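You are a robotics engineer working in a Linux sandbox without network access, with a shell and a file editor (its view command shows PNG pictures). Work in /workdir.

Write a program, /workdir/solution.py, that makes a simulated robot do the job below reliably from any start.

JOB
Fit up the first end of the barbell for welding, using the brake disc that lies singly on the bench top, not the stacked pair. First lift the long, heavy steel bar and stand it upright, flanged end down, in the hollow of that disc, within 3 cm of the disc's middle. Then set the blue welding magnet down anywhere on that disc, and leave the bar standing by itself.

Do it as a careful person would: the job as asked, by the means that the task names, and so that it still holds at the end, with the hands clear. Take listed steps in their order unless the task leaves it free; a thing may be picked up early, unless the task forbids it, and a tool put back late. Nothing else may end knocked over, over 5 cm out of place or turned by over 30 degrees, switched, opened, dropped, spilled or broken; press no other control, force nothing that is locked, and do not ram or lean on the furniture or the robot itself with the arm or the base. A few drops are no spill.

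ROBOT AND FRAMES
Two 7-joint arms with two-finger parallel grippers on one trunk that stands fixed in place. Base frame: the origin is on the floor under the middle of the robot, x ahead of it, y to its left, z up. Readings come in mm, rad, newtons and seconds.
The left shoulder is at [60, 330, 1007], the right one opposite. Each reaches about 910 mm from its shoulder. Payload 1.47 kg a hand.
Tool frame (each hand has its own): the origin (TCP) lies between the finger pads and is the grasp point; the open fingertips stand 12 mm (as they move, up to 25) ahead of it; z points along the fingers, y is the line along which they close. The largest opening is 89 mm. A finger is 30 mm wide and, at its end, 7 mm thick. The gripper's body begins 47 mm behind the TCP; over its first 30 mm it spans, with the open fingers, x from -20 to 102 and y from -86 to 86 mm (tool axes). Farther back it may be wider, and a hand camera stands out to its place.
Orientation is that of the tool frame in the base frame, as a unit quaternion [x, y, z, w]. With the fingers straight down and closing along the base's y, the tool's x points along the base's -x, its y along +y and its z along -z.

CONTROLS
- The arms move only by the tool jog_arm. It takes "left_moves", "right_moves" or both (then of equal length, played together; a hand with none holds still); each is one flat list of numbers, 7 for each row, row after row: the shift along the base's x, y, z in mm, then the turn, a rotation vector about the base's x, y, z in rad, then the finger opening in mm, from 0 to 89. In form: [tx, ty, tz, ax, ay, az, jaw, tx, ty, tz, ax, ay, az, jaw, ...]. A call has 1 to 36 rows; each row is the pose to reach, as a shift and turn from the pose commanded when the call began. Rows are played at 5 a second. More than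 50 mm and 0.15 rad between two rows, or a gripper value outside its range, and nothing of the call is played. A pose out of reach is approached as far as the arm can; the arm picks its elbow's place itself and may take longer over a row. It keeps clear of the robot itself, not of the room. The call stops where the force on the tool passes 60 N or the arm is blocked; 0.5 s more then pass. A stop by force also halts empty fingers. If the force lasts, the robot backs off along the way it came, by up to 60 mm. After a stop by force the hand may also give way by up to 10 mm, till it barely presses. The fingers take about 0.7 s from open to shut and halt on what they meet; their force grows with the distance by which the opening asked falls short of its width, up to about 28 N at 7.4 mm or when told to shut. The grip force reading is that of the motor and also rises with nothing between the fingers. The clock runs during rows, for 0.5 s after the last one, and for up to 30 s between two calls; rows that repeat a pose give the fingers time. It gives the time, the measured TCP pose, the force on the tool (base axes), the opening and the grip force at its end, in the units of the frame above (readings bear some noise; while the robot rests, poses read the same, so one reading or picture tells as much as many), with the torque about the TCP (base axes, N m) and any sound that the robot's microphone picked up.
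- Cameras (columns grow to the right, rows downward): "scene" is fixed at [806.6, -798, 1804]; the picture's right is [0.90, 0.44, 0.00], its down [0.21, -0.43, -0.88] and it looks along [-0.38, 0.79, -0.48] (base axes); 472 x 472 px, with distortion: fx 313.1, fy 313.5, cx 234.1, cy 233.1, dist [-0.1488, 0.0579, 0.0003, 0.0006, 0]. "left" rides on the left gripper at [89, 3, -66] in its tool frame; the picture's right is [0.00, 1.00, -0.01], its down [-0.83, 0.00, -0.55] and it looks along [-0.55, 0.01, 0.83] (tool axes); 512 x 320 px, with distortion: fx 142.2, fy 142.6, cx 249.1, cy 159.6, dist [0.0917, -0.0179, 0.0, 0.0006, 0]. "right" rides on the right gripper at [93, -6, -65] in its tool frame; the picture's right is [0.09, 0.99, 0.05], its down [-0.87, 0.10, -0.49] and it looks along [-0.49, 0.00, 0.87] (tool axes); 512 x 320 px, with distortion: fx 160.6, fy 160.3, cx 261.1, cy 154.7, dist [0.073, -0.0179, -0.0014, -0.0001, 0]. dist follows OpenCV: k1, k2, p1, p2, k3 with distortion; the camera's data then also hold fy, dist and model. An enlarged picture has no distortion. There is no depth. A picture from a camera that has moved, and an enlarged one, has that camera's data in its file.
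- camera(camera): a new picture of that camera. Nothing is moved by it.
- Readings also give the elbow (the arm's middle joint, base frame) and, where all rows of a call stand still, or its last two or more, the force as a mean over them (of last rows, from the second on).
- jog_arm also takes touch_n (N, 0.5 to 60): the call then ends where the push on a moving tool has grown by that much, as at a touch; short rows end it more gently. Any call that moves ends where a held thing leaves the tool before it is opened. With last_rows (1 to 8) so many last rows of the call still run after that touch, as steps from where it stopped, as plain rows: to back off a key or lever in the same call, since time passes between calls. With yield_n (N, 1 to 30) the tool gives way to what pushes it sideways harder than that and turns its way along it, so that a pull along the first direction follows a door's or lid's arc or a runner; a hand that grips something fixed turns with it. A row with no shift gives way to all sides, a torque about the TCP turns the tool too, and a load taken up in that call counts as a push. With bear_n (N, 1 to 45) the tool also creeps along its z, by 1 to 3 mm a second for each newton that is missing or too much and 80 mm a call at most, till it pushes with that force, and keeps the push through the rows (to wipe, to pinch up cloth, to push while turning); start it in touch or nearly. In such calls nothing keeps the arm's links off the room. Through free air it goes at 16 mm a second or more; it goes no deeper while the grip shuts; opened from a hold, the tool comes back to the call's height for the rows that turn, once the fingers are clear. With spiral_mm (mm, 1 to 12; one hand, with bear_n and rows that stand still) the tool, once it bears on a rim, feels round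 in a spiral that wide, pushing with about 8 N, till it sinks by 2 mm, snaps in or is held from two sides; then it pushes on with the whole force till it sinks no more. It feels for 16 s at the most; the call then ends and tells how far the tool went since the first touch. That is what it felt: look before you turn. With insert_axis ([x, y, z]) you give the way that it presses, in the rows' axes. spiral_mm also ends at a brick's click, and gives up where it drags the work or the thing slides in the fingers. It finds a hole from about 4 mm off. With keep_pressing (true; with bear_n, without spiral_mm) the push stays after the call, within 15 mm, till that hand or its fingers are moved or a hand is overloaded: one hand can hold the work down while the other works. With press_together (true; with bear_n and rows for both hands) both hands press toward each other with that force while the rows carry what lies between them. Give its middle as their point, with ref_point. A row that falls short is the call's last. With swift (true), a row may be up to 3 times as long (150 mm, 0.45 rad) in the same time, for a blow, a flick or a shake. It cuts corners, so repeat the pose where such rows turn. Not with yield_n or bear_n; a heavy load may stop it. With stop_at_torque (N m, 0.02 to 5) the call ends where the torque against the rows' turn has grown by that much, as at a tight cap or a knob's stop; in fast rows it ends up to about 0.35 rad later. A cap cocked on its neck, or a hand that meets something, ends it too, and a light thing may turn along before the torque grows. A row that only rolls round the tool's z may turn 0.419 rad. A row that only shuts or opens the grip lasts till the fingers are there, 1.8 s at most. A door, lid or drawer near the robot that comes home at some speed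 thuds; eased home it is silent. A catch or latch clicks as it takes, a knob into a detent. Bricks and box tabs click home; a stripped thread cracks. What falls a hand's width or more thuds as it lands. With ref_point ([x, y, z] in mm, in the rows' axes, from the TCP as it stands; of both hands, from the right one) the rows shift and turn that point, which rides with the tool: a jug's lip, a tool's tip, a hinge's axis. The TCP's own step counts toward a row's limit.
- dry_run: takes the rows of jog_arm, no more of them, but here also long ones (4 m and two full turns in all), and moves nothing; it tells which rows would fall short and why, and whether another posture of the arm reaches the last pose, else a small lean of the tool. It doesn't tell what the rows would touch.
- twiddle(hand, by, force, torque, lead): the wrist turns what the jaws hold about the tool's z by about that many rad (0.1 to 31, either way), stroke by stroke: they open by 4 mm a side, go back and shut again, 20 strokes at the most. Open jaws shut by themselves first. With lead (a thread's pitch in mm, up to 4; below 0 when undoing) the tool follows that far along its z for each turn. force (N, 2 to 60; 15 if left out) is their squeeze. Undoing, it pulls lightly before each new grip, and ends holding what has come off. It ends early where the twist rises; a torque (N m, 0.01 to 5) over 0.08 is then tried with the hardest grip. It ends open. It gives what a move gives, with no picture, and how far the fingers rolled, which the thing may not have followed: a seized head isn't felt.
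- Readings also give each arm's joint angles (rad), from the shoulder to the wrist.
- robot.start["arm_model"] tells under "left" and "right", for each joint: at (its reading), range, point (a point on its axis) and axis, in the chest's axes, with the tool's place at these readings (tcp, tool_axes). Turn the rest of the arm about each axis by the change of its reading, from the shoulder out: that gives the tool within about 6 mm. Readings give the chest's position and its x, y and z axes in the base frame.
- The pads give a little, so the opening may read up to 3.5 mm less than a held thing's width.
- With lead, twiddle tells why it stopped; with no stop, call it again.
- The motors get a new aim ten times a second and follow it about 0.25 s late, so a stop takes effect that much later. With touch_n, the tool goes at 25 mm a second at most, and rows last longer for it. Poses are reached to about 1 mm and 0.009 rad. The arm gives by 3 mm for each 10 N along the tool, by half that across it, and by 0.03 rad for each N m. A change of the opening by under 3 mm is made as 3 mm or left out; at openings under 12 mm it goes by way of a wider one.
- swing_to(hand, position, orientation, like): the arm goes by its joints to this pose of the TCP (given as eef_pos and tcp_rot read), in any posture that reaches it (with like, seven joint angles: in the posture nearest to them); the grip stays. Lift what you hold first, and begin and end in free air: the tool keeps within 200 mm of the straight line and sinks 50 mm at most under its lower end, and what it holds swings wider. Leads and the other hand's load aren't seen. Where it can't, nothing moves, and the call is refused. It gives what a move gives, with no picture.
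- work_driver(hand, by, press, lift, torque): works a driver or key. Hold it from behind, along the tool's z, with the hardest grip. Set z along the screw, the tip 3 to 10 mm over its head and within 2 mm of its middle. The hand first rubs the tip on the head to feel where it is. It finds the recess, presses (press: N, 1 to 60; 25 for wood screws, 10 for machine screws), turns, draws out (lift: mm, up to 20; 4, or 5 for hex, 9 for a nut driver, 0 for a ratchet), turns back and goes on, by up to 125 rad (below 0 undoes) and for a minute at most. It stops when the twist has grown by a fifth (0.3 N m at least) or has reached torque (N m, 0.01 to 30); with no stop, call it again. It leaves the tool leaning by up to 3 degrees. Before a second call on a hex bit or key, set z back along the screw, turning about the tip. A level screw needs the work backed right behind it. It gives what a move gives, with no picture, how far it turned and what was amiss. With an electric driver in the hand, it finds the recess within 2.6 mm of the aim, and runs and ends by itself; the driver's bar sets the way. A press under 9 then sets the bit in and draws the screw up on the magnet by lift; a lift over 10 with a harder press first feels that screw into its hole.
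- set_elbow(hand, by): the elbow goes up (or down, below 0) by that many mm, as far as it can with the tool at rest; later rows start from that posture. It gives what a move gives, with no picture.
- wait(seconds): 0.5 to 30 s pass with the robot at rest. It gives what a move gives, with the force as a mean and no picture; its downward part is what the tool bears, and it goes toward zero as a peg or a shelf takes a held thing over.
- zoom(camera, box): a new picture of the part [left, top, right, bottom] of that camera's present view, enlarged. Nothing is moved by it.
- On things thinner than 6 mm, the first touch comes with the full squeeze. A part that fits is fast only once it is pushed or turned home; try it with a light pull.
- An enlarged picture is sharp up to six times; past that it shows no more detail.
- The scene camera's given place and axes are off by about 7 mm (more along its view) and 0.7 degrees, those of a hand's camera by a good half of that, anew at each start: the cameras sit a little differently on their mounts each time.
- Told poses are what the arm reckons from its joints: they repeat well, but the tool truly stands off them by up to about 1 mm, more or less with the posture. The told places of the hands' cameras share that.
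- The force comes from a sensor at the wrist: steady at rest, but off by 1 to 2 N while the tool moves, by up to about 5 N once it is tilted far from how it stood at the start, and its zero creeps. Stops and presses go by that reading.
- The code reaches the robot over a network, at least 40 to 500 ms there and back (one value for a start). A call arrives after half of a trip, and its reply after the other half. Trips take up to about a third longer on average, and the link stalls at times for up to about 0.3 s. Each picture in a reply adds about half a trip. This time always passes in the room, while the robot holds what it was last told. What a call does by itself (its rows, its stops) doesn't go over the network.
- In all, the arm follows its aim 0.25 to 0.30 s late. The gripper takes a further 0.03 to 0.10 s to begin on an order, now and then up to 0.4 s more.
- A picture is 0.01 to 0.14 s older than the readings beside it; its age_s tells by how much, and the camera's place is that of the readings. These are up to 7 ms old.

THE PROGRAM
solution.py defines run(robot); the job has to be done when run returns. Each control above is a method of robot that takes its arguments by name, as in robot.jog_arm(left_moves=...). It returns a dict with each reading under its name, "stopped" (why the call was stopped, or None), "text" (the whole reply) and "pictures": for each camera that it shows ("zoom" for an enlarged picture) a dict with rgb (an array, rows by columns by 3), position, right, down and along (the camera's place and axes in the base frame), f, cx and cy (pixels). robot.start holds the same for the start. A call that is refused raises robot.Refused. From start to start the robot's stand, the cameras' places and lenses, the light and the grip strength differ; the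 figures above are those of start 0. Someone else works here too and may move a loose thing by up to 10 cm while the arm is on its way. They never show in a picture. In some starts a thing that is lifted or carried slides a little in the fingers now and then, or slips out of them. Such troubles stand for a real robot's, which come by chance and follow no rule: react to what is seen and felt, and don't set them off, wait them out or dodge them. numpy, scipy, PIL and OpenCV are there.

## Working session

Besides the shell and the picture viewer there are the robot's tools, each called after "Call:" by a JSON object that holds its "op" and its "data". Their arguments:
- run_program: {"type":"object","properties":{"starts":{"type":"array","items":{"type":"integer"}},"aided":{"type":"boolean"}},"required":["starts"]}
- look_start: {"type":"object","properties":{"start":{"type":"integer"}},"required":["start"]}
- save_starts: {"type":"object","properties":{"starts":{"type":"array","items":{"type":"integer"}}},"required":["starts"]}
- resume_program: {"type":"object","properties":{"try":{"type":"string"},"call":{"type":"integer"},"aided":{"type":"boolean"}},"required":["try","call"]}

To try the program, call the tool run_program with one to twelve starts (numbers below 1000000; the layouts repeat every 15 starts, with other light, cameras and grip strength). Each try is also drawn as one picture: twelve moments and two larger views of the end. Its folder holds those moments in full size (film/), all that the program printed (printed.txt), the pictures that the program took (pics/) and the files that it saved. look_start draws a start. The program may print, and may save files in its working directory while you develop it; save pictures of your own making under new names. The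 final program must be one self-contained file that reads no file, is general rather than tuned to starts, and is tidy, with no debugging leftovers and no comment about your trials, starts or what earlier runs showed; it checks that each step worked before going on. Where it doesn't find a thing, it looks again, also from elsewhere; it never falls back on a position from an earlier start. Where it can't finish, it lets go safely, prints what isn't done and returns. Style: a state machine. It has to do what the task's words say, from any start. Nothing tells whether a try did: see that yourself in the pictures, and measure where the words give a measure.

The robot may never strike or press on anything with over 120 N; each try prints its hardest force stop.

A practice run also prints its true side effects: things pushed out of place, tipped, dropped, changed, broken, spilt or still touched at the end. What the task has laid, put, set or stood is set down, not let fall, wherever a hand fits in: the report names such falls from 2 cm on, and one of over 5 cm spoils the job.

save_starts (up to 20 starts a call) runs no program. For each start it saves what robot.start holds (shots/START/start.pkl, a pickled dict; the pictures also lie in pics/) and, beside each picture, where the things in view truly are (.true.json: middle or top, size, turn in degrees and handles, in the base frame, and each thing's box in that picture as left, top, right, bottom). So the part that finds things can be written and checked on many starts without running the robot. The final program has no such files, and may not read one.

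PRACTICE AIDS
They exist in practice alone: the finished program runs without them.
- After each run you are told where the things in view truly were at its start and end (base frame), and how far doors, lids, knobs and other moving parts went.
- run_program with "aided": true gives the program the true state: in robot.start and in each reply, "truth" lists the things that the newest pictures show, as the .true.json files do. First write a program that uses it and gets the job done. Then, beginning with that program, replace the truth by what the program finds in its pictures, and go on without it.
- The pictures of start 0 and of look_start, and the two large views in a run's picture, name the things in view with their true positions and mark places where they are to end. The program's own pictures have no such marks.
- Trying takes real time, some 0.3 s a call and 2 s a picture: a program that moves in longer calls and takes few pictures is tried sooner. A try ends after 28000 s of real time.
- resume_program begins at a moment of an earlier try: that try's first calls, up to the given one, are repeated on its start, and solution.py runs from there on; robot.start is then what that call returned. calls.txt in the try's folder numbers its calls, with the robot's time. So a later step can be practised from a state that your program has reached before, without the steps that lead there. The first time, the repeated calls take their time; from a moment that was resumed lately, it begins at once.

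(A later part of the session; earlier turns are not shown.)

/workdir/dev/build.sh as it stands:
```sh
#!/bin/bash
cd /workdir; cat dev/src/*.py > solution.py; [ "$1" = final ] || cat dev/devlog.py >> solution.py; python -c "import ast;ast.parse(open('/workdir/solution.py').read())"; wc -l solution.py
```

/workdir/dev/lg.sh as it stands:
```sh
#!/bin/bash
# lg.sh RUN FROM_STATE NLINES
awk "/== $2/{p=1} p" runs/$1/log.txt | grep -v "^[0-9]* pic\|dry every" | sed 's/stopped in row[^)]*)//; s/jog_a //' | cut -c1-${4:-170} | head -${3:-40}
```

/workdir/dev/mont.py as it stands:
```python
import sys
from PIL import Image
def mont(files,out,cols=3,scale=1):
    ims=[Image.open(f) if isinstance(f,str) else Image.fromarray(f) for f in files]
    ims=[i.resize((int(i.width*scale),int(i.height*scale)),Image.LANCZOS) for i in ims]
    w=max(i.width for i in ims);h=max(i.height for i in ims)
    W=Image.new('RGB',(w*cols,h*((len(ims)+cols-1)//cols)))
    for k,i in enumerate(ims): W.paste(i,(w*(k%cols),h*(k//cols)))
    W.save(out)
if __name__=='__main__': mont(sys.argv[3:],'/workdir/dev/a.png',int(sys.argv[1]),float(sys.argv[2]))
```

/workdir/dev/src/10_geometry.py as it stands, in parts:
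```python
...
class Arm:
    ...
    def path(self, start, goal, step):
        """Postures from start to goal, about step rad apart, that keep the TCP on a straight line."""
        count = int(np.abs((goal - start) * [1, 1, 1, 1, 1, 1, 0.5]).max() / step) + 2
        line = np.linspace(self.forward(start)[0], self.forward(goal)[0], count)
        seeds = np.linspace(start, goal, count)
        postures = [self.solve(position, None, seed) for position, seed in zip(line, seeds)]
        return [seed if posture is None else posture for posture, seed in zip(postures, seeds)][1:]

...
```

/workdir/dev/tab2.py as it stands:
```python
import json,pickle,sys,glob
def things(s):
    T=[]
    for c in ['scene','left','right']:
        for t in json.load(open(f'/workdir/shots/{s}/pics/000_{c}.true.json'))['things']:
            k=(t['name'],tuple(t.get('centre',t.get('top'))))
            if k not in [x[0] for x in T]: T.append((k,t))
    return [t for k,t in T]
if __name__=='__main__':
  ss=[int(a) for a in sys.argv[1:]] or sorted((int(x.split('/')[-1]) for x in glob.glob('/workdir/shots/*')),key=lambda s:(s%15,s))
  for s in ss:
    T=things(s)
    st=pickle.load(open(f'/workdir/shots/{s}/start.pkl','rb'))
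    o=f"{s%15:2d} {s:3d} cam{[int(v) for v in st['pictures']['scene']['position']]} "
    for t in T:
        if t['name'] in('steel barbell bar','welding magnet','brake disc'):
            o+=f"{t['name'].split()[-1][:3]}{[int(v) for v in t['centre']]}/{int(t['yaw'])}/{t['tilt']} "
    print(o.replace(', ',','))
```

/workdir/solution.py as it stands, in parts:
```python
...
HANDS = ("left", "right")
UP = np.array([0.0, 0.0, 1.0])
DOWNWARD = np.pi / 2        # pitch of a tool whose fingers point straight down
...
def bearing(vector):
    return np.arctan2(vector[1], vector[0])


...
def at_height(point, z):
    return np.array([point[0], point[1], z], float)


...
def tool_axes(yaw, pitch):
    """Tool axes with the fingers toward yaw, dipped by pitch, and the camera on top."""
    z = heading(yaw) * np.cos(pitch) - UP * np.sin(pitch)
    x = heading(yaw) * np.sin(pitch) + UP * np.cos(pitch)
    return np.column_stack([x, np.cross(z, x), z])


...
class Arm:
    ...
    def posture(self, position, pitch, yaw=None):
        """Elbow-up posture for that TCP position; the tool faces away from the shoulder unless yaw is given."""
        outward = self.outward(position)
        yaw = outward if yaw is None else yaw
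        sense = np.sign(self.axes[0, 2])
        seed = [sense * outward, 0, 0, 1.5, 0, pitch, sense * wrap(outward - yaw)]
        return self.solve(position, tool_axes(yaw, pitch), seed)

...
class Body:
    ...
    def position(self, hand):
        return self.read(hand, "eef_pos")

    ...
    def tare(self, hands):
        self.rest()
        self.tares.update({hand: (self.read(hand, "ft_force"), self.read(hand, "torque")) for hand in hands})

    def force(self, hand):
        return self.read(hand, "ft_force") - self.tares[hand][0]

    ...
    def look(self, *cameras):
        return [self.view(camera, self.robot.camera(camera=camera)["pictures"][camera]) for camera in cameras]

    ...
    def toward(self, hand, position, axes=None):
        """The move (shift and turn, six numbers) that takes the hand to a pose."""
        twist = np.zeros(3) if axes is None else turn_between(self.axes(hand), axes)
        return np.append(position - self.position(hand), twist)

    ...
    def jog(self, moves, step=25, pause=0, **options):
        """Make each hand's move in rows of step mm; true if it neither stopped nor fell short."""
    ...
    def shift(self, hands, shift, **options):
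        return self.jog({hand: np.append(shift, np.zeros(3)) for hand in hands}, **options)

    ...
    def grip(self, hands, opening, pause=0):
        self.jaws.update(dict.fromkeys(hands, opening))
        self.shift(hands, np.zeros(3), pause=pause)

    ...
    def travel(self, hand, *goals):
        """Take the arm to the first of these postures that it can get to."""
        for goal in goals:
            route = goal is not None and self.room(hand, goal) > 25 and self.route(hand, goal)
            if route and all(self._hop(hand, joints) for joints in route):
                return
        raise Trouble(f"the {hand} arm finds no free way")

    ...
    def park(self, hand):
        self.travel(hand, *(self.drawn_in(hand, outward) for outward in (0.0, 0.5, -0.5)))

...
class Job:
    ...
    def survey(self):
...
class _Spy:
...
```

Call:
{"op": "run_program", "data": {"starts": [14,117,119,134], "aided": true}}

```text
start 14: the program ran to its end; ended at 211 s after 145 calls; force stops 0; side effects: none; picture: runs/030_start14/film.png
truly, at the start (base frame, mm): steel barbell bar middle [250.0, 739.0, 1566.0], turned -39.0 degrees; rusty disc hub top [495.0, 615.0, 1006.0], turned -51.0 degrees; welding magnet middle [593.0, 366.0, 1006.0], turned -39.0 degrees; brake disc middle [495.0, 615.0, 1024.0], turned -39.0 degrees
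truly, at the end (base frame, mm): steel barbell bar middle [496.0, 614.0, 1573.0], turned -69.0 degrees; rusty disc hub top [495.0, 615.0, 1006.0], turned -51.0 degrees; welding magnet middle [518.0, 518.0, 1057.0], turned -42.0 degrees; brake disc middle [495.0, 615.0, 1024.0], turned -39.0 degrees
truly, parts that move: thumb screw turns from 0 (shut) to 720 (open) degrees: 0 at the start, 0 to 0 on the way, 0 at the end; front hinge leaf turns from 0 (shut) to 180 (open) degrees: -0 at the start, -0 to -0 on the way, -0 at the end; back hinge leaf turns from 0 (shut) to 180 (open) degrees: -0 at the start, -0 to -0 on the way, -0 at the end; top drawer slides from 0 (shut) to 405 (open) mm: 0 at the start, 0 to 0 on the way, 0 at the end
The right hand cannot reach: the left one bears the bar alone, over its rated payload.
Done: the bar stands 1 mm from the disc's middle, the magnet lies on the disc.
su plho reba grba liba caba loba plba loba chse (13.7) ceba loba plba chse (1.1) reba fima rema grma plma fima in

start 117: the program ran to its end; ended at 209 s after 147 calls; force stops 0; side effects: none; picture: runs/030_start117/film.png
truly, at the start (base frame, mm): steel barbell bar middle [585.0, 540.0, 1516.0], turned -84.0 degrees; rusty disc hub top [669.0, 276.0, 972.0], turned -96.0 degrees; welding magnet middle [560.0, 30.0, 972.0], turned -84.0 degrees; brake disc middle [669.0, 276.0, 989.0], turned -84.0 degrees
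truly, at the end (base frame, mm): steel barbell bar middle [671.0, 275.0, 1524.0], turned -109.0 degrees; rusty disc hub top [669.0, 276.0, 972.0], turned -96.0 degrees; welding magnet middle [617.0, 191.0, 1022.0], turned -87.0 degrees; brake disc middle [669.0, 276.0, 989.0], turned -84.0 degrees
truly, parts that move: thumb screw turns from 0 (shut) to 720 (open) degrees: 0 at the start, 0 to 0 on the way, 0 at the end; front hinge leaf turns from 0 (shut) to 180 (open) degrees: -0 at the start, -0 to -0 on the way, -0 at the end; back hinge leaf turns from 0 (shut) to 180 (open) degrees: -0 at the start, -0 to -0 on the way, -0 at the end; top drawer slides from 0 (shut) to 408 (open) mm: 0 at the start, 0 to 0 on the way, 0 at the end
The right hand cannot reach: the left one bears the bar alone, over its rated payload.
Done: the bar stands 2 mm from the disc's middle, the magnet lies on the disc.
su plho reba grba liba caba loba plba loba chse (12.6) ceba loba plba loba chse (1.1) reba fima rema grma plma fima in

start 119: the program ran to its end; ended at 273 s after 172 calls; force stops 0; side effects: none; picture: runs/030_start119/film.png
truly, at the start (base frame, mm): steel barbell bar middle [250.0, 739.0, 1566.0], turned -39.0 degrees; rusty disc hub top [495.0, 615.0, 1006.0], turned -51.0 degrees; welding magnet middle [593.0, 366.0, 1006.0], turned -39.0 degrees; brake disc middle [495.0, 615.0, 1024.0], turned -39.0 degrees
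truly, at the end (base frame, mm): steel barbell bar middle [496.0, 613.0, 1573.0], turned -65.0 degrees; rusty disc hub top [495.0, 615.0, 1006.0], turned -51.0 degrees; welding magnet middle [520.0, 520.0, 1057.0], turned -42.0 degrees; brake disc middle [495.0, 615.0, 1024.0], turned -39.0 degrees
truly, parts that move: front hinge leaf turns from 0 (shut) to 180 (open) degrees: -0 at the start, -0 to -0 on the way, -0 at the end; back hinge leaf turns from 0 (shut) to 180 (open) degrees: -0 at the start, -0 to -0 on the way, -0 at the end; top drawer slides from 0 (shut) to 405 (open) mm: 0 at the start, 0 to 0 on the way, 0 at the end
The right hand cannot reach: the left one bears the bar alone, over its rated payload.
Done: the bar stands 4 mm from the disc's middle, the magnet lies on the disc.
su plho reba grba liba caba loba plba chse (5.6) ceba loba plba loba chse (1.1) reba fima rema grma plma fima in

start 134: the program ran to its end; ended at 307 s after 172 calls; force stops 0; side effects: none; picture: runs/030_start134/film.png
truly, at the start (base frame, mm): steel barbell bar middle [250.0, 739.0, 1566.0], turned -39.0 degrees; rusty disc hub top [495.0, 615.0, 1006.0], turned -51.0 degrees; welding magnet middle [593.0, 366.0, 1006.0], turned -39.0 degrees; brake disc middle [495.0, 615.0, 1024.0], turned -39.0 degrees
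truly, at the end (base frame, mm): steel barbell bar middle [497.0, 615.0, 1573.0], turned -66.0 degrees; rusty disc hub top [495.0, 615.0, 1006.0], turned -51.0 degrees; welding magnet middle [519.0, 518.0, 1057.0], turned -42.0 degrees; brake disc middle [495.0, 615.0, 1024.0], turned -39.0 degrees
truly, parts that move: thumb screw turns from 0 (shut) to 720 (open) degrees: 0 at the start, 0 to 0 on the way, 0 at the end; front hinge leaf turns from 0 (shut) to 180 (open) degrees: -0 at the start, -0 to -0 on the way, -0 at the end; back hinge leaf turns from 0 (shut) to 180 (open) degrees: -0 at the start, -0 to -0 on the way, -0 at the end; top drawer slides from 0 (shut) to 405 (open) mm: 0 at the start, 0 to 0 on the way, 0 at the end
The right hand cannot reach: the left one bears the bar alone, over its rated payload.
Done: the bar stands 2 mm from the disc's middle, the magnet lies on the disc.
su plho reba grba liba caba loba plba loba chse (23.5) ceba loba plba chse (0.5) reba fima rema grma plma fima in
```

```bash
cd /workdir && for s in 14 117 119 134; do grep SEAT runs/030_start$s/log.txt | head -1;  dev/lg.sh 030_start$s release_bar 7 120; done; grep -B5 -A3 "== lower_bar" runs/030_start134/log.txt | head -9 | cut -c1-140; ls shots/6/pics
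```

```text
    SEAT [13.5  2.2] coarse [12.8  3.1] true [12.  3.]
== release_bar pic 39
98 146s |l 523 631 1450 F -1.6 0.0 1.8 T -0.23 -0.21 -0.12 w41.9 felt -6.0 -0.8 lean 0.0 0.0 bar(497 615 1573 1006 0 0) 
99 147s |l 523 631 1449 F -1.7 -0.1 1.6 T -0.23 -0.21 -0.11 w88.7 felt -6.3 -1.3 lean 0.0 0.0  
100 150s |l 502 617 1439 F -0.2 1.1 0.4 T -0.23 -0.22 -0.10 w88.7 felt 15.2 12.8 lean 0.0 0.0 bar(496 614 1573 1006 0 0)
    gauge_bar p42 False  bar[/3] 496.0 612.6 1448.5 15.2 0.2 -0.1 c14 0s
    gauge_bar p42 True  bar[lrs/3] 494.8 612.3 1439.3 15.2 0.1 -0.2 c14 1s
104 154s |l 369 529 1439 F -0.4 0.9 0.2 T -0.21 -0.25 -0.10 w88.7  
    SEAT [11.2 -5.8] coarse [12.3 -4.8] true [11. -7.]
== release_bar pic 39
100 139s |l 700 273 1398 F 0.2 0.0 -0.1 T 0.10 0.00 0.06 w43.6 felt -3.8 1.2 lean 0.0 0.0 bar(671 275 1524 972 0 0) 
101 140s |l 700 273 1398 F 0.3 0.0 -0.2 T 0.10 -0.01 0.06 w88.7 felt -3.9 1.1 lean 0.0 0.0  
102 143s |l 672 278 1394 F 0.5 0.0 -0.3 T 0.10 -0.02 0.05 w88.7 felt 24.7 -4.2 lean 0.0 0.0  
    gauge_bar p42 False  bar[/3] 667.3 273.6 1397.7 15.5 -0.0 -0.1 c11 0s
    gauge_bar p42 True  bar[lrs/3] 668.0 273.3 1394.1 15.5 -0.0 -0.1 c12 1s
106 147s |l 513 290 1394 F 0.4 -0.1 0.0 T 0.10 0.01 0.07 w88.7  
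    SEAT [ 5.5 -1. ] coarse [1.6 3.5] true [ 1. -2.]
== release_bar pic 57
126 196s |l 523 630 1424 F -1.4 0.2 0.8 T -0.05 -0.13 -0.05 w42.0 felt -1.9 3.8 lean 0.0 0.0 bar(497 613 1573 1006 0 0) 
127 197s |l 523 630 1424 F -1.1 -0.2 -0.4 T -0.03 -0.19 -0.02 w88.8 felt -2.5 3.7 lean 0.0 0.0 bar(498 614 1573 1006 0 0
128 201s |l 501 616 1413 F 0.4 0.2 -0.6 T -0.03 -0.12 -0.01 w88.8 felt 20.0 17.6 lean 0.0 0.0 bar(496 613 1573 1006 0 0)
    gauge_bar p60 True  bar[lrs/3] 499.6 614.0 1413.2 15.1 -0.1 0.0 c21 1s
132 206s |l 367 527 1413 F 0.4 0.0 -0.9 T -0.01 -0.14 0.01 w88.8  
133 208s |l 341 429 1420 F 0.6 0.0 -0.5 T -0.14 -0.16 0.07 w88.8  
    SEAT [21.  10.5] coarse [19.5 10.2] true [20. 11.]
== release_bar pic 57
126 222s |l 524 632 1424 F -1.7 -0.4 0.6 T -0.14 0.05 -0.04 w42.2 felt -4.9 -1.6 lean 0.0 0.0 bar(499 615 1573 1006 0 0)
127 224s |l 523 632 1424 F -2.2 -0.1 0.2 T -0.09 -0.01 -0.04 w88.7 felt -4.2 -1.6 lean 0.0 0.0 bar(497 615 1573 1006 0 0
128 226s |l 500 616 1420 F -0.7 0.4 0.3 T -0.09 -0.03 -0.04 w88.7 felt 18.5 13.5 lean 0.0 0.0  
    gauge_bar p60 False  bar[/3] 495.6 614.0 1426.8 15.2 -0.0 0.0 c21 0s
    gauge_bar p60 True  bar[lrs/3] 496.2 612.8 1420.5 15.2 0.1 -0.0 c19 1s
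132 233s |l 366 529 1420 F 0.2 0.6 0.1 T -0.09 -0.07 -0.01 w88.7  
62 dry every row is in reach
63 jog_a 130s |l 478 653 1499 F 1.4 1.6 -18.7 T -0.33 0.21 -0.01 w23.1 felt 39.3 -21.1 lean 0.0 0.0 bar(458 638 1647 1079 0 2) 
64 jog_a 133s |l 494 642 1504 F -0.9 -0.8 -18.1 T 0.79 -1.13 0.06 w23.1 felt 24.0 -10.5 lean 0.0 0.0 bar(468 624 1651 1084 0 0) 
65 jog_a 136s |l 513 636 1499 F 0.8 1.1 -18.9 T -0.44 0.20 0.02 w23.1 felt 5.0 -6.0 lean 0.0 0.0 bar(494 625 1647 1078 0 4) 
66 jog_a 137s |l 517 628 1504 F -0.6 -0.3 -17.8 T 0.62 -0.77 0.00 w23.1 felt 2.0 2.1 lean 0.0 0.0 bar(490 610 1651 1083 0 1) 
== lower_bar pic 22
67 jog_a 142s |l 518 629 1430 F 1.2 0.9 -19.0 T -0.28 0.08 0.04 w23.1 felt 1.1 0.7 lean 0.0 0.0 bar(495 616 1577 1009 0 2) 
68 wait 143s |l 517 629 1431 F 1.0 1.2 -17.3 T -0.25 0.09 -0.02 w23.1 felt 1.7 1.3 lean 0.0 0.0 bar(493 614 1578 1010 0 1) 
69 jog_a 146s |l 517 629 1426 F 0.6 0.0 -10.7 T 0.09 -0.28 0.09 w22.8 felt 1.3 1.5 lean 0.0 0.0 bar(497 615 1573 1005 0 2) stopped in row 7 
000_left.json
000_left.png
000_left.true.json
000_right.json
000_right.png
000_right.true.json
000_scene.json
000_scene.png
000_scene.true.json
```

Call:
{"op": "look_start", "data": {"start": 6}}

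```text
time: 0.0
left_eef_pos: [327.0, 330.0, 1229.6]
left_tcp_rot: [0.0, 1.0, 0.0, 0.0]
left_ft_force: [0.0, 0.0, 0.0]
left_torque: [0.0, 0.0, 0.0]
left_width: 88.7
left_gripper_force: 0.1
left_joint angles: [1.564, -0.915, -0.569, 1.688, -0.559, 2.204, -2.304]
left_elbow: [87.0, 535.0, 1220.9]
right_eef_pos: [327.0, -329.5, 1229.6]
right_tcp_rot: [0.0, 1.0, 0.0, 0.0]
right_ft_force: [0.0, 0.0, 0.0]
right_torque: [0.0, 0.0, 0.0]
right_width: 88.7
right_gripper_force: 0.1
right_joint angles: [1.136, -0.73, -0.52, 1.724, -0.38, 2.046, -2.59]
right_elbow: [16.0, -486.9, 1256.0]
chest position: [-0.1, -0.0, 1006.8]
chest axes: [[1.0, 0.0, 0.0], [0.0, 1.0, 0.0], [0.0, 0.0, 1.0]]
pictures: runs/031_start6/pics/000_scene.png, runs/031_start6/pics/000_right.png, runs/031_start6/pics/000_left.png
```

View /workdir/runs/031_start6/pics/000_scene.png

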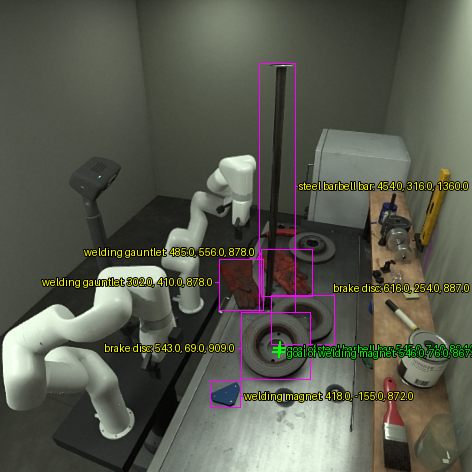

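```bash
cd /workdir && ls runs/002_start6 runs/002_start6/pics | head -40; python - <<'E'
import sys; sys.path.insert(0,'dev')
from lib import *
for s in (6,21):
  for t in things(s): print(s,{k:v for k,v in t.items() if k not in('box',)})
for s in range(15): print(s,[(t['name'],t.get('centre')) for t in things(s) if 'disc' in t['name'] and 'hub' not in t['name']])
E
```

```text
runs/002_start6:
pics

runs/002_start6/pics:
000_left.json
000_left.png
000_right.json
000_right.png
000_scene.json
000_scene.png
6 {'name': 'steel barbell bar', 'centre': [454.0, 316.0, 1360.0], 'size': [75.0, 75.0, 992.0], 'yaw': -104.0, 'tilt': 0, 'foot_top_z': [864.0, 1857.0]}
6 {'name': 'rusty disc hub', 'top': [545.0, 74.0, 894.0], 'size': [79.0, 79.0], 'yaw': -101.0}
6 {'name': 'welding magnet', 'centre': [418.0, -155.0, 872.0], 'size': [93.0, 14.0, 93.0], 'yaw': -89.0, 'tilt': 90, 'foot_top_z': [864.0, 879.0]}
6 {'name': 'brake disc', 'centre': [543.0, 69.0, 909.0], 'size': [262.0, 262.0, 45.0], 'yaw': -88.0, 'tilt': 19, 'foot_top_z': [833.0, 985.0]}
6 {'name': 'welding gauntlet', 'centre': [302.0, 410.0, 878.0], 'corners': [[429.0, 307.0, 878.0], [309.0, 564.0, 885.0], [172.0, 471.0, 867.0], [346.0, 255.0, 873.0]], 'top_z': 905.0}
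6 {'name': 'welding gauntlet', 'centre': [485.0, 556.0, 878.0], 'corners': [[626.0, 460.0, 880.0], [452.0, 709.0, 883.0], [345.0, 607.0, 884.0], [541.0, 400.0, 881.0]], 'top_z': 905.0}
6 {'name': 'brake disc', 'centre': [616.0, 254.0, 887.0], 'size': [262.0, 262.0, 45.0], 'yaw': 142.0, 'tilt': 0, 'foot_top_z': [864.0, 909.0]}
21 {'name': 'steel barbell bar', 'centre': [454.0, 316.0, 1360.0], 'size': [75.0, 75.0, 992.0], 'yaw': -104.0, 'tilt': 0, 'foot_top_z': [864.0, 1857.0]}
21 {'name': 'rusty disc hub', 'top': [544.0, 72.0, 894.0], 'size': [79.0, 79.0], 'yaw': -101.0}
21 {'name': 'welding magnet', 'centre': [418.0, -155.0, 872.0], 'size': [93.0, 14.0, 93.0], 'yaw': -89.0, 'tilt': 90, 'foot_top_z': [864.0, 879.0]}
21 {'name': 'brake disc', 'centre': [542.0, 67.0, 909.0], 'size': [262.0, 262.0, 45.0], 'yaw': -88.0, 'tilt': 19, 'foot_top_z': [833.0, 985.0]}
21 {'name': 'welding gauntlet', 'centre': [302.0, 410.0, 878.0], 'corners': [[429.0, 307.0, 878.0], [309.0, 564.0, 885.0], [172.0, 471.0, 867.0], [346.0, 255.0, 873.0]], 'top_z': 905.0}
21 {'name': 'welding gauntlet', 'centre': [485.0, 556.0, 878.0], 'corners': [[626.0, 460.0, 880.0], [452.0, 709.0, 883.0], [345.0, 607.0, 884.0], [541.0, 400.0, 881.0]], 'top_z': 905.0}
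21 {'name': 'brake disc', 'centre': [616.0, 254.0, 887.0], 'size': [262.0, 262.0, 45.0], 'yaw': 142.0, 'tilt': 0, 'foot_top_z': [864.0, 909.0]}
0 [('brake disc', [625.0, 3.0, 870.0])]
1 [('brake disc', [513.0, 53.0, 916.0])]
2 [('brake disc', [538.0, -45.0, 916.0])]
3 [('brake disc', [593.0, 62.0, 906.0])]
4 [('brake disc', [587.0, 85.0, 868.0])]
5 [('brake disc', [636.0, -103.0, 993.0])]
6 [('brake disc', [543.0, 69.0, 909.0]), ('brake disc', [616.0, 254.0, 887.0])]
7 [('brake disc', [540.0, 62.0, 794.0])]
8 [('brake disc', [563.0, 47.0, 806.0])]
9 [('brake disc', [503.0, 28.0, 937.0])]
10 [('brake disc', [586.0, -52.0, 808.0])]
11 [('brake disc', [564.0, 105.0, 864.0])]
12 [('brake disc', [669.0, 276.0, 989.0])]
13 [('brake disc', [513.0, -14.0, 792.0])]
14 [('brake disc', [495.0, 615.0, 1024.0])]
```

```bash
cd /workdir && cat > dev/e10.py <<'E'

def run(robot):
    spy=_Spy(robot); job=Job(spy); spy.job=job; w=job.world; b=job.body
    spy.state='survey'; job.survey(); print(w.disc.state,w.bench)
    R=131; u=np.array([74,186,0])/200; hub=np.array(spy.T['rusty disc hub']['top']); rim=hub-12*u; h='right'; job.picker=h
    def show(t): 
        b.look('scene'); print(t,b.position(h),b.force(h),[(x['centre'],x['tilt']) for x in robot.camera(camera='scene')['truth'] if x['name']=='brake disc'],b.readings['stopped'])
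    b.travel(h,*(b.arms[h].posture(hub+z*UP,DOWNWARD,bearing(-u)) for z in (220,160)))
    b.grip([h],0); b.tare([h])
    b.jog({h:b.toward(h,at_height(hub,864+60),tool_axes(bearing(-u),DOWNWARD))},step=10,touch_n=6); show('over')
    b.shift([h],-50*UP,step=2,touch_n=4); show('touch'); b.shift([h],3*UP)
    goal=rim-(0.5*R+0.262*R-16)*u; d=at_height(goal-b.position(h),0)
    for k in range(8): b.shift([h],d/8,step=2); show(k)
    b.shift([h],9*UP)
    for k in range(5): b.shift([h],(0.747*R-32+35)*u/5,step=3); show(k)
    b.shift([h],-10*u); b.shift([h],150*UP); b.park(h); spy.state='after'; b.look(*HANDS,'scene')
E
bash dev/build.sh; cat dev/e10.py >> solution.py
```

```text
1518 solution.py
```

Call:
{"op": "run_program", "data": {"starts": [6], "aided": true}}

```text
start 6: the program ran to its end; ended at 92 s after 76 calls; force stops 1, the hardest at 62 N; side effects: disc was pushed out of place; picture: runs/032_start6/film.png
truly, at the start (base frame, mm): steel barbell bar middle [454.0, 316.0, 1360.0], turned -104.0 degrees; rusty disc hub top [545.0, 74.0, 894.0], turned -101.0 degrees; welding magnet middle [418.0, -155.0, 872.0], turned -89.0 degrees; brake disc middle [543.0, 69.0, 909.0], turned -88.0 degrees; welding gauntlet middle [302.0, 410.0, 878.0]; welding gauntlet middle [485.0, 556.0, 878.0]; brake disc middle [616.0, 254.0, 887.0], turned 142.0 degrees
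truly, at the end (base frame, mm): steel barbell bar middle [454.0, 316.0, 1360.0], turned -104.0 degrees; rusty disc hub top [518.0, 12.0, 871.0], turned -102.0 degrees; welding magnet middle [418.0, -155.0, 872.0], turned -89.0 degrees; brake disc middle [518.0, 12.0, 887.0], turned -90.0 degrees
truly, parts that move: front hinge leaf turns from 0 (shut) to 180 (open) degrees: -0 at the start, -0 to -0 on the way, -0 at the end; top drawer slides from 0 (shut) to 391 (open) mm: 0 at the start, 0 to 0 on the way, 0 at the end; back hinge leaf turns from 0 (shut) to 180 (open) degrees: -0 at the start, -0 to -0 on the way, -0 at the end; second drawer slides from 0 (shut) to 391 (open) mm: 0 at the start, 0 to 0 on the way, 0 at the end
[541.2  59.7 905.6 130.5  -0.   -0. ] 860.7236360393372
over [545.1  74.2 924.4] [0.  0.1 0.1] [([543.0, 69.0, 909.0], 19), ([616.0, 254.0, 887.0], 0)] None
touch [545.4  74.5 888. ] [0.  0.2 0.9] [([543.0, 69.0, 909.0], 19), ([616.0, 254.0, 887.0], 0)] stopped in row 22 (right hand): the force on the tool changed by as much as was asked; the commanded pose now lies on the row's line, as far along as the tool got
0 [541.2  62.8 891.2] [0.  0.3 0. ] [([543.0, 69.0, 909.0], 19), ([616.0, 254.0, 887.0], 0)] None
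1 [536.7  58.2 892.4] [ 6.8 11.6  0.2] [([542.0, 67.0, 909.0], 19), ([616.0, 254.0, 887.0], 0)] None
2 [531.3  48.4 889.4] [ 6.4 14.4 -1.4] [([538.0, 62.0, 897.0], 8), ([616.0, 254.0, 887.0], 0)] None
3 [526.6  38.2 889.9] [ 6.4 15.4 -0.3] [([533.0, 52.0, 896.0], 8), ([616.0, 254.0, 887.0], 0)] None
4 [522.4  28.7 893.1] [ 6.1 15.8  0. ] [([529.0, 43.0, 896.0], 7), ([616.0, 254.0, 887.0], 0)] None
5 [518.7  20.5 895.6] [ 7.7 19.8 -1. ] [([526.0, 35.0, 895.0], 7), ([616.0, 254.0, 887.0], 0)] None
6 [514.2   9.8 897. ] [ 7.5 19.5  1.2] [([522.0, 25.0, 895.0], 7), ([616.0, 254.0, 887.0], 0)] None
7 [510.9 -15.2 894.8] [-1.1  1.7  7.3] [([517.0, 10.0, 887.0], 0), ([616.0, 254.0, 887.0], 0)] None
0 [516.6   3.6 899.6] [ 0.4 -0.3  0. ] [([517.0, 10.0, 887.0], 0), ([616.0, 254.0, 887.0], 0)] None
1 [523.8  22.6 899.8] [ 0.2 -0.1  0. ] [([517.0, 10.0, 887.0], 0), ([616.0, 254.0, 887.0], 0)] None
2 [531.9  41.4 899.7] [0.  0.  0.3] [([517.0, 10.0, 887.0], 0), ([616.0, 254.0, 887.0], 0)] None
3 [538.2  55.7 900. ] [-7.2 -9.7  4.1] [([517.0, 10.0, 887.0], 0), ([616.0, 254.0, 887.0], 0)] None
4 [541.1  57.4 899.6] [-3.  -3.9  2.8] [([518.0, 12.0, 887.0], 0), ([616.0, 254.0, 887.0], 0)] stopped in row 7 (right hand): the force on the tool passed its limit at 62 N (the readings are from after the stop); the commanded pose is now the measured one
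```

```bash
cd /workdir && ls dev dev/src runs | head -120 && cat dev/build.sh && cat dev/src/10_geometry* dev/src/20_view*
```

```text
dev:
a.png
base.py
build.sh
devlog.py
e1.py
e10.py
e2.py
e3.py
e4.py
e5.py
e6.py
e7.py
e8.py
e9.py
ed.py
exp.py
kin.py
lg.sh
lib.py
m0.png
m1.png
mont.py
pm.py
rig.py
sol_018.py
src
src_v1
src_v2
t_bar.py
t_mask.py
t_plan.py
t_run.py
t_seat.py
t_start.py
t_tab.py
tab.py
tab2.py

dev/src:
10_geometry.py
20_view.py
30_things.py
40_world.py
50_body.py
60_job.py

runs:
002_start6
003_start14
005_start0
006_start0
006_start12
006_start14
007_start0
007_start29
007_start44
007_start7
008_start0
008_start11
008_start13
009_start0
009_start11
009_start13
010_start12
010_start14
010_start16
010_start28
010_start29
010_start5
011_start0
011_start13
012_start12
012_start13
012_start14
012_start26
012_start5
012_start9
013_start26
014_start26
015_start26
016_start14
017_start26
018_start101
018_start108
018_start117
018_start14
018_start26
018_start5
019_start117
020_start117
021_start117
022_start14
023_start14
024_start117
024_start119
024_start121
024_start122
024_start124
024_start130
024_start132
024_start14
025_start117
025_start119
025_start134
025_start14
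025_start147
025_start149
026_start119
027_start119
028_start14
029_start119
030_start117
030_start119
030_start134
030_start14
031_start6
032_start6
#!/bin/bash
cd /workdir; cat dev/src/*.py > solution.py; [ "$1" = final ] || cat dev/devlog.py >> solution.py; python -c "import ast;ast.parse(open('/workdir/solution.py').read())"; wc -l solution.py
import collections
import contextlib
import enum
import itertools

import cv2
import numpy as np
from scipy import ndimage, optimize, signal
from scipy.spatial.transform import Rotation

HANDS = ("left", "right")
UP = np.array([0.0, 0.0, 1.0])
DOWNWARD = np.pi / 2        # pitch of a tool whose fingers point straight down
OPEN = 89.0                 # widest finger opening
PALM = 47.0                 # distance of the gripper's body behind the TCP


# ------------------------------------------------------------------ geometry

def heading(angle):
    """Level unit vector(s) at that angle from the base's x axis."""
    return np.stack([np.cos(angle), np.sin(angle), np.zeros_like(angle)], axis=-1)


def bearing(vector):
    return np.arctan2(vector[1], vector[0])


def span(vector):
    """Length of the level part of the vector(s)."""
    return np.hypot(vector[..., 0], vector[..., 1])


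def at_height(point, z):
    return np.array([point[0], point[1], z], float)


def wrap(angle):
    return (angle + np.pi) % (2 * np.pi) - np.pi


def turn(vector):
    return Rotation.from_rotvec(vector).as_matrix()


def turn_between(start, end):
    return Rotation.from_matrix(end @ start.T).as_rotvec()


def tool_axes(yaw, pitch):
    """Tool axes with the fingers toward yaw, dipped by pitch, and the camera on top."""
    z = heading(yaw) * np.cos(pitch) - UP * np.sin(pitch)
    x = heading(yaw) * np.sin(pitch) + UP * np.cos(pitch)
    return np.column_stack([x, np.cross(z, x), z])


def level_grid(centre, half, step):
    """Square of points around centre at its height, indexed [x, y]."""
    ticks = np.arange(-round(half / step), round(half / step) + 1) * step
    x, y = np.meshgrid(ticks, ticks, indexing="ij")
    return centre + np.stack([x, y, np.zeros_like(x)], axis=-1)


class Arm:
    """Kinematics and rough shape of one arm."""

    # Balls (x, y, z, radius) in the tool frame that cover the hand and the wrist.
    HAND = np.array([[0, 45, -5, 22], [0, -45, -5, 22], [0, 55, -55, 35], [0, -55, -55, 35],
                     [85, 0, -72, 32], [0, 0, -105, 55], [0, 0, -170, 48], [0, 0, -245, 52]], float)
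    FOLDED = 230        # least distance from the shoulder to the wrist

    def __init__(self, model, chest):
        self.zero = np.array(model["at"])
        self.limits = np.array(model["range"])
        self.points = np.array(model["point"]) + chest
        self.axes = np.array(model["axis"])
        self.axes /= np.linalg.norm(self.axes, axis=1, keepdims=True)
        self.tcp = np.array(model["tcp"]) + chest
        self.tool = Rotation.from_matrix(np.array(model["tool_axes"]).T).as_matrix()
        self.shoulder = self.points[0]
        tcp, axes, points, _ = self.forward(np.zeros(7))
        self.wrist = (points[4] - tcp) @ axes
        self.stretch = np.linalg.norm(points[3] - points[0]) + np.linalg.norm(points[4] - points[3]) - 12

    def forward(self, joints):
        """TCP, tool axes, joint points and joint axes in that posture."""
        rot, shift, points, axes = np.eye(3), np.zeros(3), [], []
        turns = turn(self.axes * (joints - self.zero)[:, None])
        for point, axis, own in zip(self.points, self.axes, turns):
            points.append(rot @ point + shift)
            axes.append(rot @ axis)
            rot = rot @ own
            shift = points[-1] - rot @ point
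        return rot @ self.tcp + shift, rot @ self.tool, np.array(points), np.array(axes)

    def solve(self, position, axes, seed):
        """Posture near seed for that pose (any orientation if axes is None); None if there is none."""
        joints = np.clip(seed, self.limits[:, 0] + 0.2, self.limits[:, 1] - 0.2)
        for _ in range(60):
            tcp, tool, points, joint_axes = self.forward(joints)
            error, jacobian = (position - tcp) / 300, np.cross(joint_axes, tcp - points).T / 300
            if axes is not None:
                error, jacobian = np.append(error, turn_between(tool, axes)), np.vstack([jacobian, joint_axes.T])
            if np.linalg.norm(error) < 1e-3:
                return joints
            change = jacobian.T @ np.linalg.solve(jacobian @ jacobian.T + 0.003 * np.eye(len(error)), error)
            joints = joints + change * min(1, 0.3 / np.abs(change).max())
            joints = np.clip(joints, self.limits[:, 0] + 0.2, self.limits[:, 1] - 0.2)
        return None

    def outward(self, position):
        return bearing(position - self.shoulder)

    def posture(self, position, pitch, yaw=None):
        """Elbow-up posture for that TCP position; the tool faces away from the shoulder unless yaw is given."""
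        outward = self.outward(position)
        yaw = outward if yaw is None else yaw
        sense = np.sign(self.axes[0, 2])
        seed = [sense * outward, 0, 0, 1.5, 0, pitch, sense * wrap(outward - yaw)]
        return self.solve(position, tool_axes(yaw, pitch), seed)

    def around(self, outward, radius, z):
        return at_height(self.shoulder + radius * heading(outward), z)

    def heights(self, distance, pitch):
        """Least and greatest height of the outward-facing tool at that distance from the shoulder."""
        forward, _, up = tool_axes(0.0, pitch) @ self.wrist
        rise = np.square([self.FOLDED, self.stretch]) - (distance + forward) ** 2
        return np.where(rise > 0, self.shoulder[2] - up + np.sqrt(np.abs(rise)), 0)

    def path(self, start, goal, step):
        """Postures from start to goal, about step rad apart, that keep the TCP on a straight line."""
        count = int(np.abs((goal - start) * [1, 1, 1, 1, 1, 1, 0.5]).max() / step) + 2
        line = np.linspace(self.forward(start)[0], self.forward(goal)[0], count)
        seeds = np.linspace(start, goal, count)
        postures = [self.solve(position, None, seed) for position, seed in zip(line, seeds)]
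        return [seed if posture is None else posture for posture, seed in zip(postures, seeds)][1:]

    def balls(self, joints):
        """Balls (x, y, z, radius) that cover the hand, then the rest of the arm."""
        tcp, axes, points, joint_axes = self.forward(joints)
        bend = points[4] - joint_axes[4] * ((points[4] - points[3]) @ joint_axes[4])
        links = np.vstack([np.linspace(points[4], bend, 7), np.linspace(points[3], points[0], 6),
                           np.linspace(points[0], points[0] - 240 * UP, 4)])
        return np.vstack([np.column_stack([tcp + self.HAND[:, :3] @ axes.T, self.HAND[:, 3]]),
                          np.column_stack([links, np.full(len(links), 62.0)])])


# ------------------------------------------------------------------ pictures

class View:
    """One picture, with its camera model and a mask of what the robot itself hides."""

    def __init__(self, camera, picture, mounts):
        self.camera, self.mounts = camera, mounts
        self.told_origin = np.array(picture["position"], float)
        self.told_axes = np.column_stack([picture["right"], picture["down"], picture["along"]])
        self.focal = np.array([picture["f"], picture.get("fy", picture["f"])])
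        self.centre = np.array([picture["cx"], picture["cy"]])
        dist = picture.get("dist")
        self.dist = np.zeros(5) if dist is None else np.array(dist, float)
        rgb = cv2.GaussianBlur(np.asarray(picture["rgb"], np.float32), (0, 0), 0.6)
        self.grey = rgb.mean(axis=2)
        self.shade = np.log(self.grey + 12)
        red, green, blue = np.moveaxis((rgb + 4) / np.median((rgb + 4) / (self.grey[..., None] + 4), axis=(0, 1)), 2, 0)
        self.blue = blue - np.maximum(red, 0.5 * (red + green))
        self.blueness = self.blue / (blue + 20)
        self.clear = np.full(self.grey.shape, np.inf)      # how far each pixel sees before it meets the robot

        radii = np.linspace(0, 2.6, 261)
        bent = radii * self._bulge(radii ** 2)
        self.widest = radii[np.argmax(bent)]
        self.unbend = bent[radii <= self.widest], radii[radii <= self.widest]

    def _bulge(self, r2):
        return 1 + r2 * (self.dist[0] + r2 * (self.dist[1] + r2 * self.dist[4]))

    def pose(self):
        """Origin and axes of the camera, with the estimated error of its mount taken out."""
        error = self.mounts[self.camera]
        return self.told_origin + self.told_axes @ error[:3], self.told_axes @ turn(error[3:])

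    @property
    def origin(self):
        return self.pose()[0]

    def local(self, points):
        origin, axes = self.pose()
        return (points - origin) @ axes

    def pixel_size(self, point):
        """Millimetres that one pixel covers at that point."""
        return max(self.local(point)[2], 0.5 * np.linalg.norm(point - self.origin)) / self.focal[0]

    def project(self, points):
        """Pixels of the points; far off the picture for those that the lens cannot show."""
        local = self.local(points)
        depth = np.maximum(local[..., 2], 1e-3)
        x, y = np.clip(local[..., 0] / depth, -9, 9), np.clip(local[..., 1] / depth, -9, 9)
        r2, (p1, p2) = x * x + y * y, self.dist[2:4]
        bulge = self._bulge(r2)
        bent = np.stack([x * bulge + 2 * p1 * x * y + p2 * (r2 + 2 * x * x),
                         y * bulge + 2 * p2 * x * y + p1 * (r2 + 2 * y * y)], axis=-1)
        return np.where((r2 < self.widest ** 2)[..., None], bent * self.focal + self.centre, -1e4)

    def rays(self, pixels):
        """Unit directions in the base frame through the pixels."""
        bent = (pixels - self.centre) / self.focal
        radius = np.linalg.norm(bent, axis=-1, keepdims=True) + 1e-9
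        local = np.concatenate([bent * np.interp(radius, *self.unbend) / radius, np.ones_like(radius)], axis=-1)
        return (local / np.linalg.norm(local, axis=-1, keepdims=True)) @ self.pose()[1].T

    def sample(self, channel, points):
        """Values of a channel where the points show; NaN where they do not."""
        where = self.project(points).reshape(-1, 2).T[::-1]
        values = ndimage.map_coordinates(channel, where, order=1, cval=np.nan).reshape(points.shape[:-1])
        clear = ndimage.map_coordinates(self.clear, where, order=0).reshape(points.shape[:-1])
        return np.where(np.linalg.norm(points - self.origin, axis=-1) < clear, values, np.nan)

    def shows(self, points):
        return np.isfinite(self.sample(self.grey, points))

    def mask_robot(self, balls, own_hand=None):
        """Hide the robot's balls, and the gripper (tcp, axes, opening) that carries this camera."""
        rows, columns = self.grey.shape
        v, u = np.mgrid[1.5:rows:4, 1.5:columns:4]
        rays = self.rays(np.stack([u, v], axis=-1))
        offsets = balls[:, :3] - self.origin
        along = rays @ offsets.T
        inside = balls[:, 3] ** 2 - (offsets ** 2).sum(axis=1) + along ** 2
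        clear = np.where((along > 0) & (inside > 0), along - np.sqrt(np.abs(inside)), np.inf).min(axis=-1)
        if own_hand:
            tcp, axes, opening = own_hand
            eye, local, gap = (self.origin - tcp) @ axes, rays @ axes + 1e-9, opening / 2
            boxes = [[[-22, -58, -200], [22, 58, -45]], [[-40, -40, -200], [50, 40, -50]]]
            for side in (1, -1):
                boxes += [[[-17, side * (gap - 3), -45], [17, side * (gap + 11), 27 - 0.28 * gap]],
                          [[-20, side * (gap - 6), -110], [20, side * (gap + 44), -32]]]
            for box in np.array(boxes):
                first, second = (box[0] - eye) / local, (box[1] - eye) / local
                enter, leave = np.minimum(first, second).max(axis=-1), np.maximum(first, second).min(axis=-1)
                clear[(leave > enter) & (leave > 0)] = 0
        self.clear = cv2.resize(clear, (columns, rows), interpolation=cv2.INTER_NEAREST)


def make_view(camera, picture, mounts, arms, readings):
    view = View(camera, picture, mounts)
    balls, own_hand = [], None
    for hand, arm in arms.items():
        cover = arm.balls(np.array(readings[hand + "_joint angles"]))
        if hand == camera:
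            cover = cover[len(Arm.HAND):]
            own_hand = (np.array(readings[hand + "_eef_pos"]),
                        Rotation.from_quat(readings[hand + "_tcp_rot"]).as_matrix(), readings[hand + "_width"])
        balls.append(cover)
    view.mask_robot(np.vstack(balls), own_hand)
    return view
```

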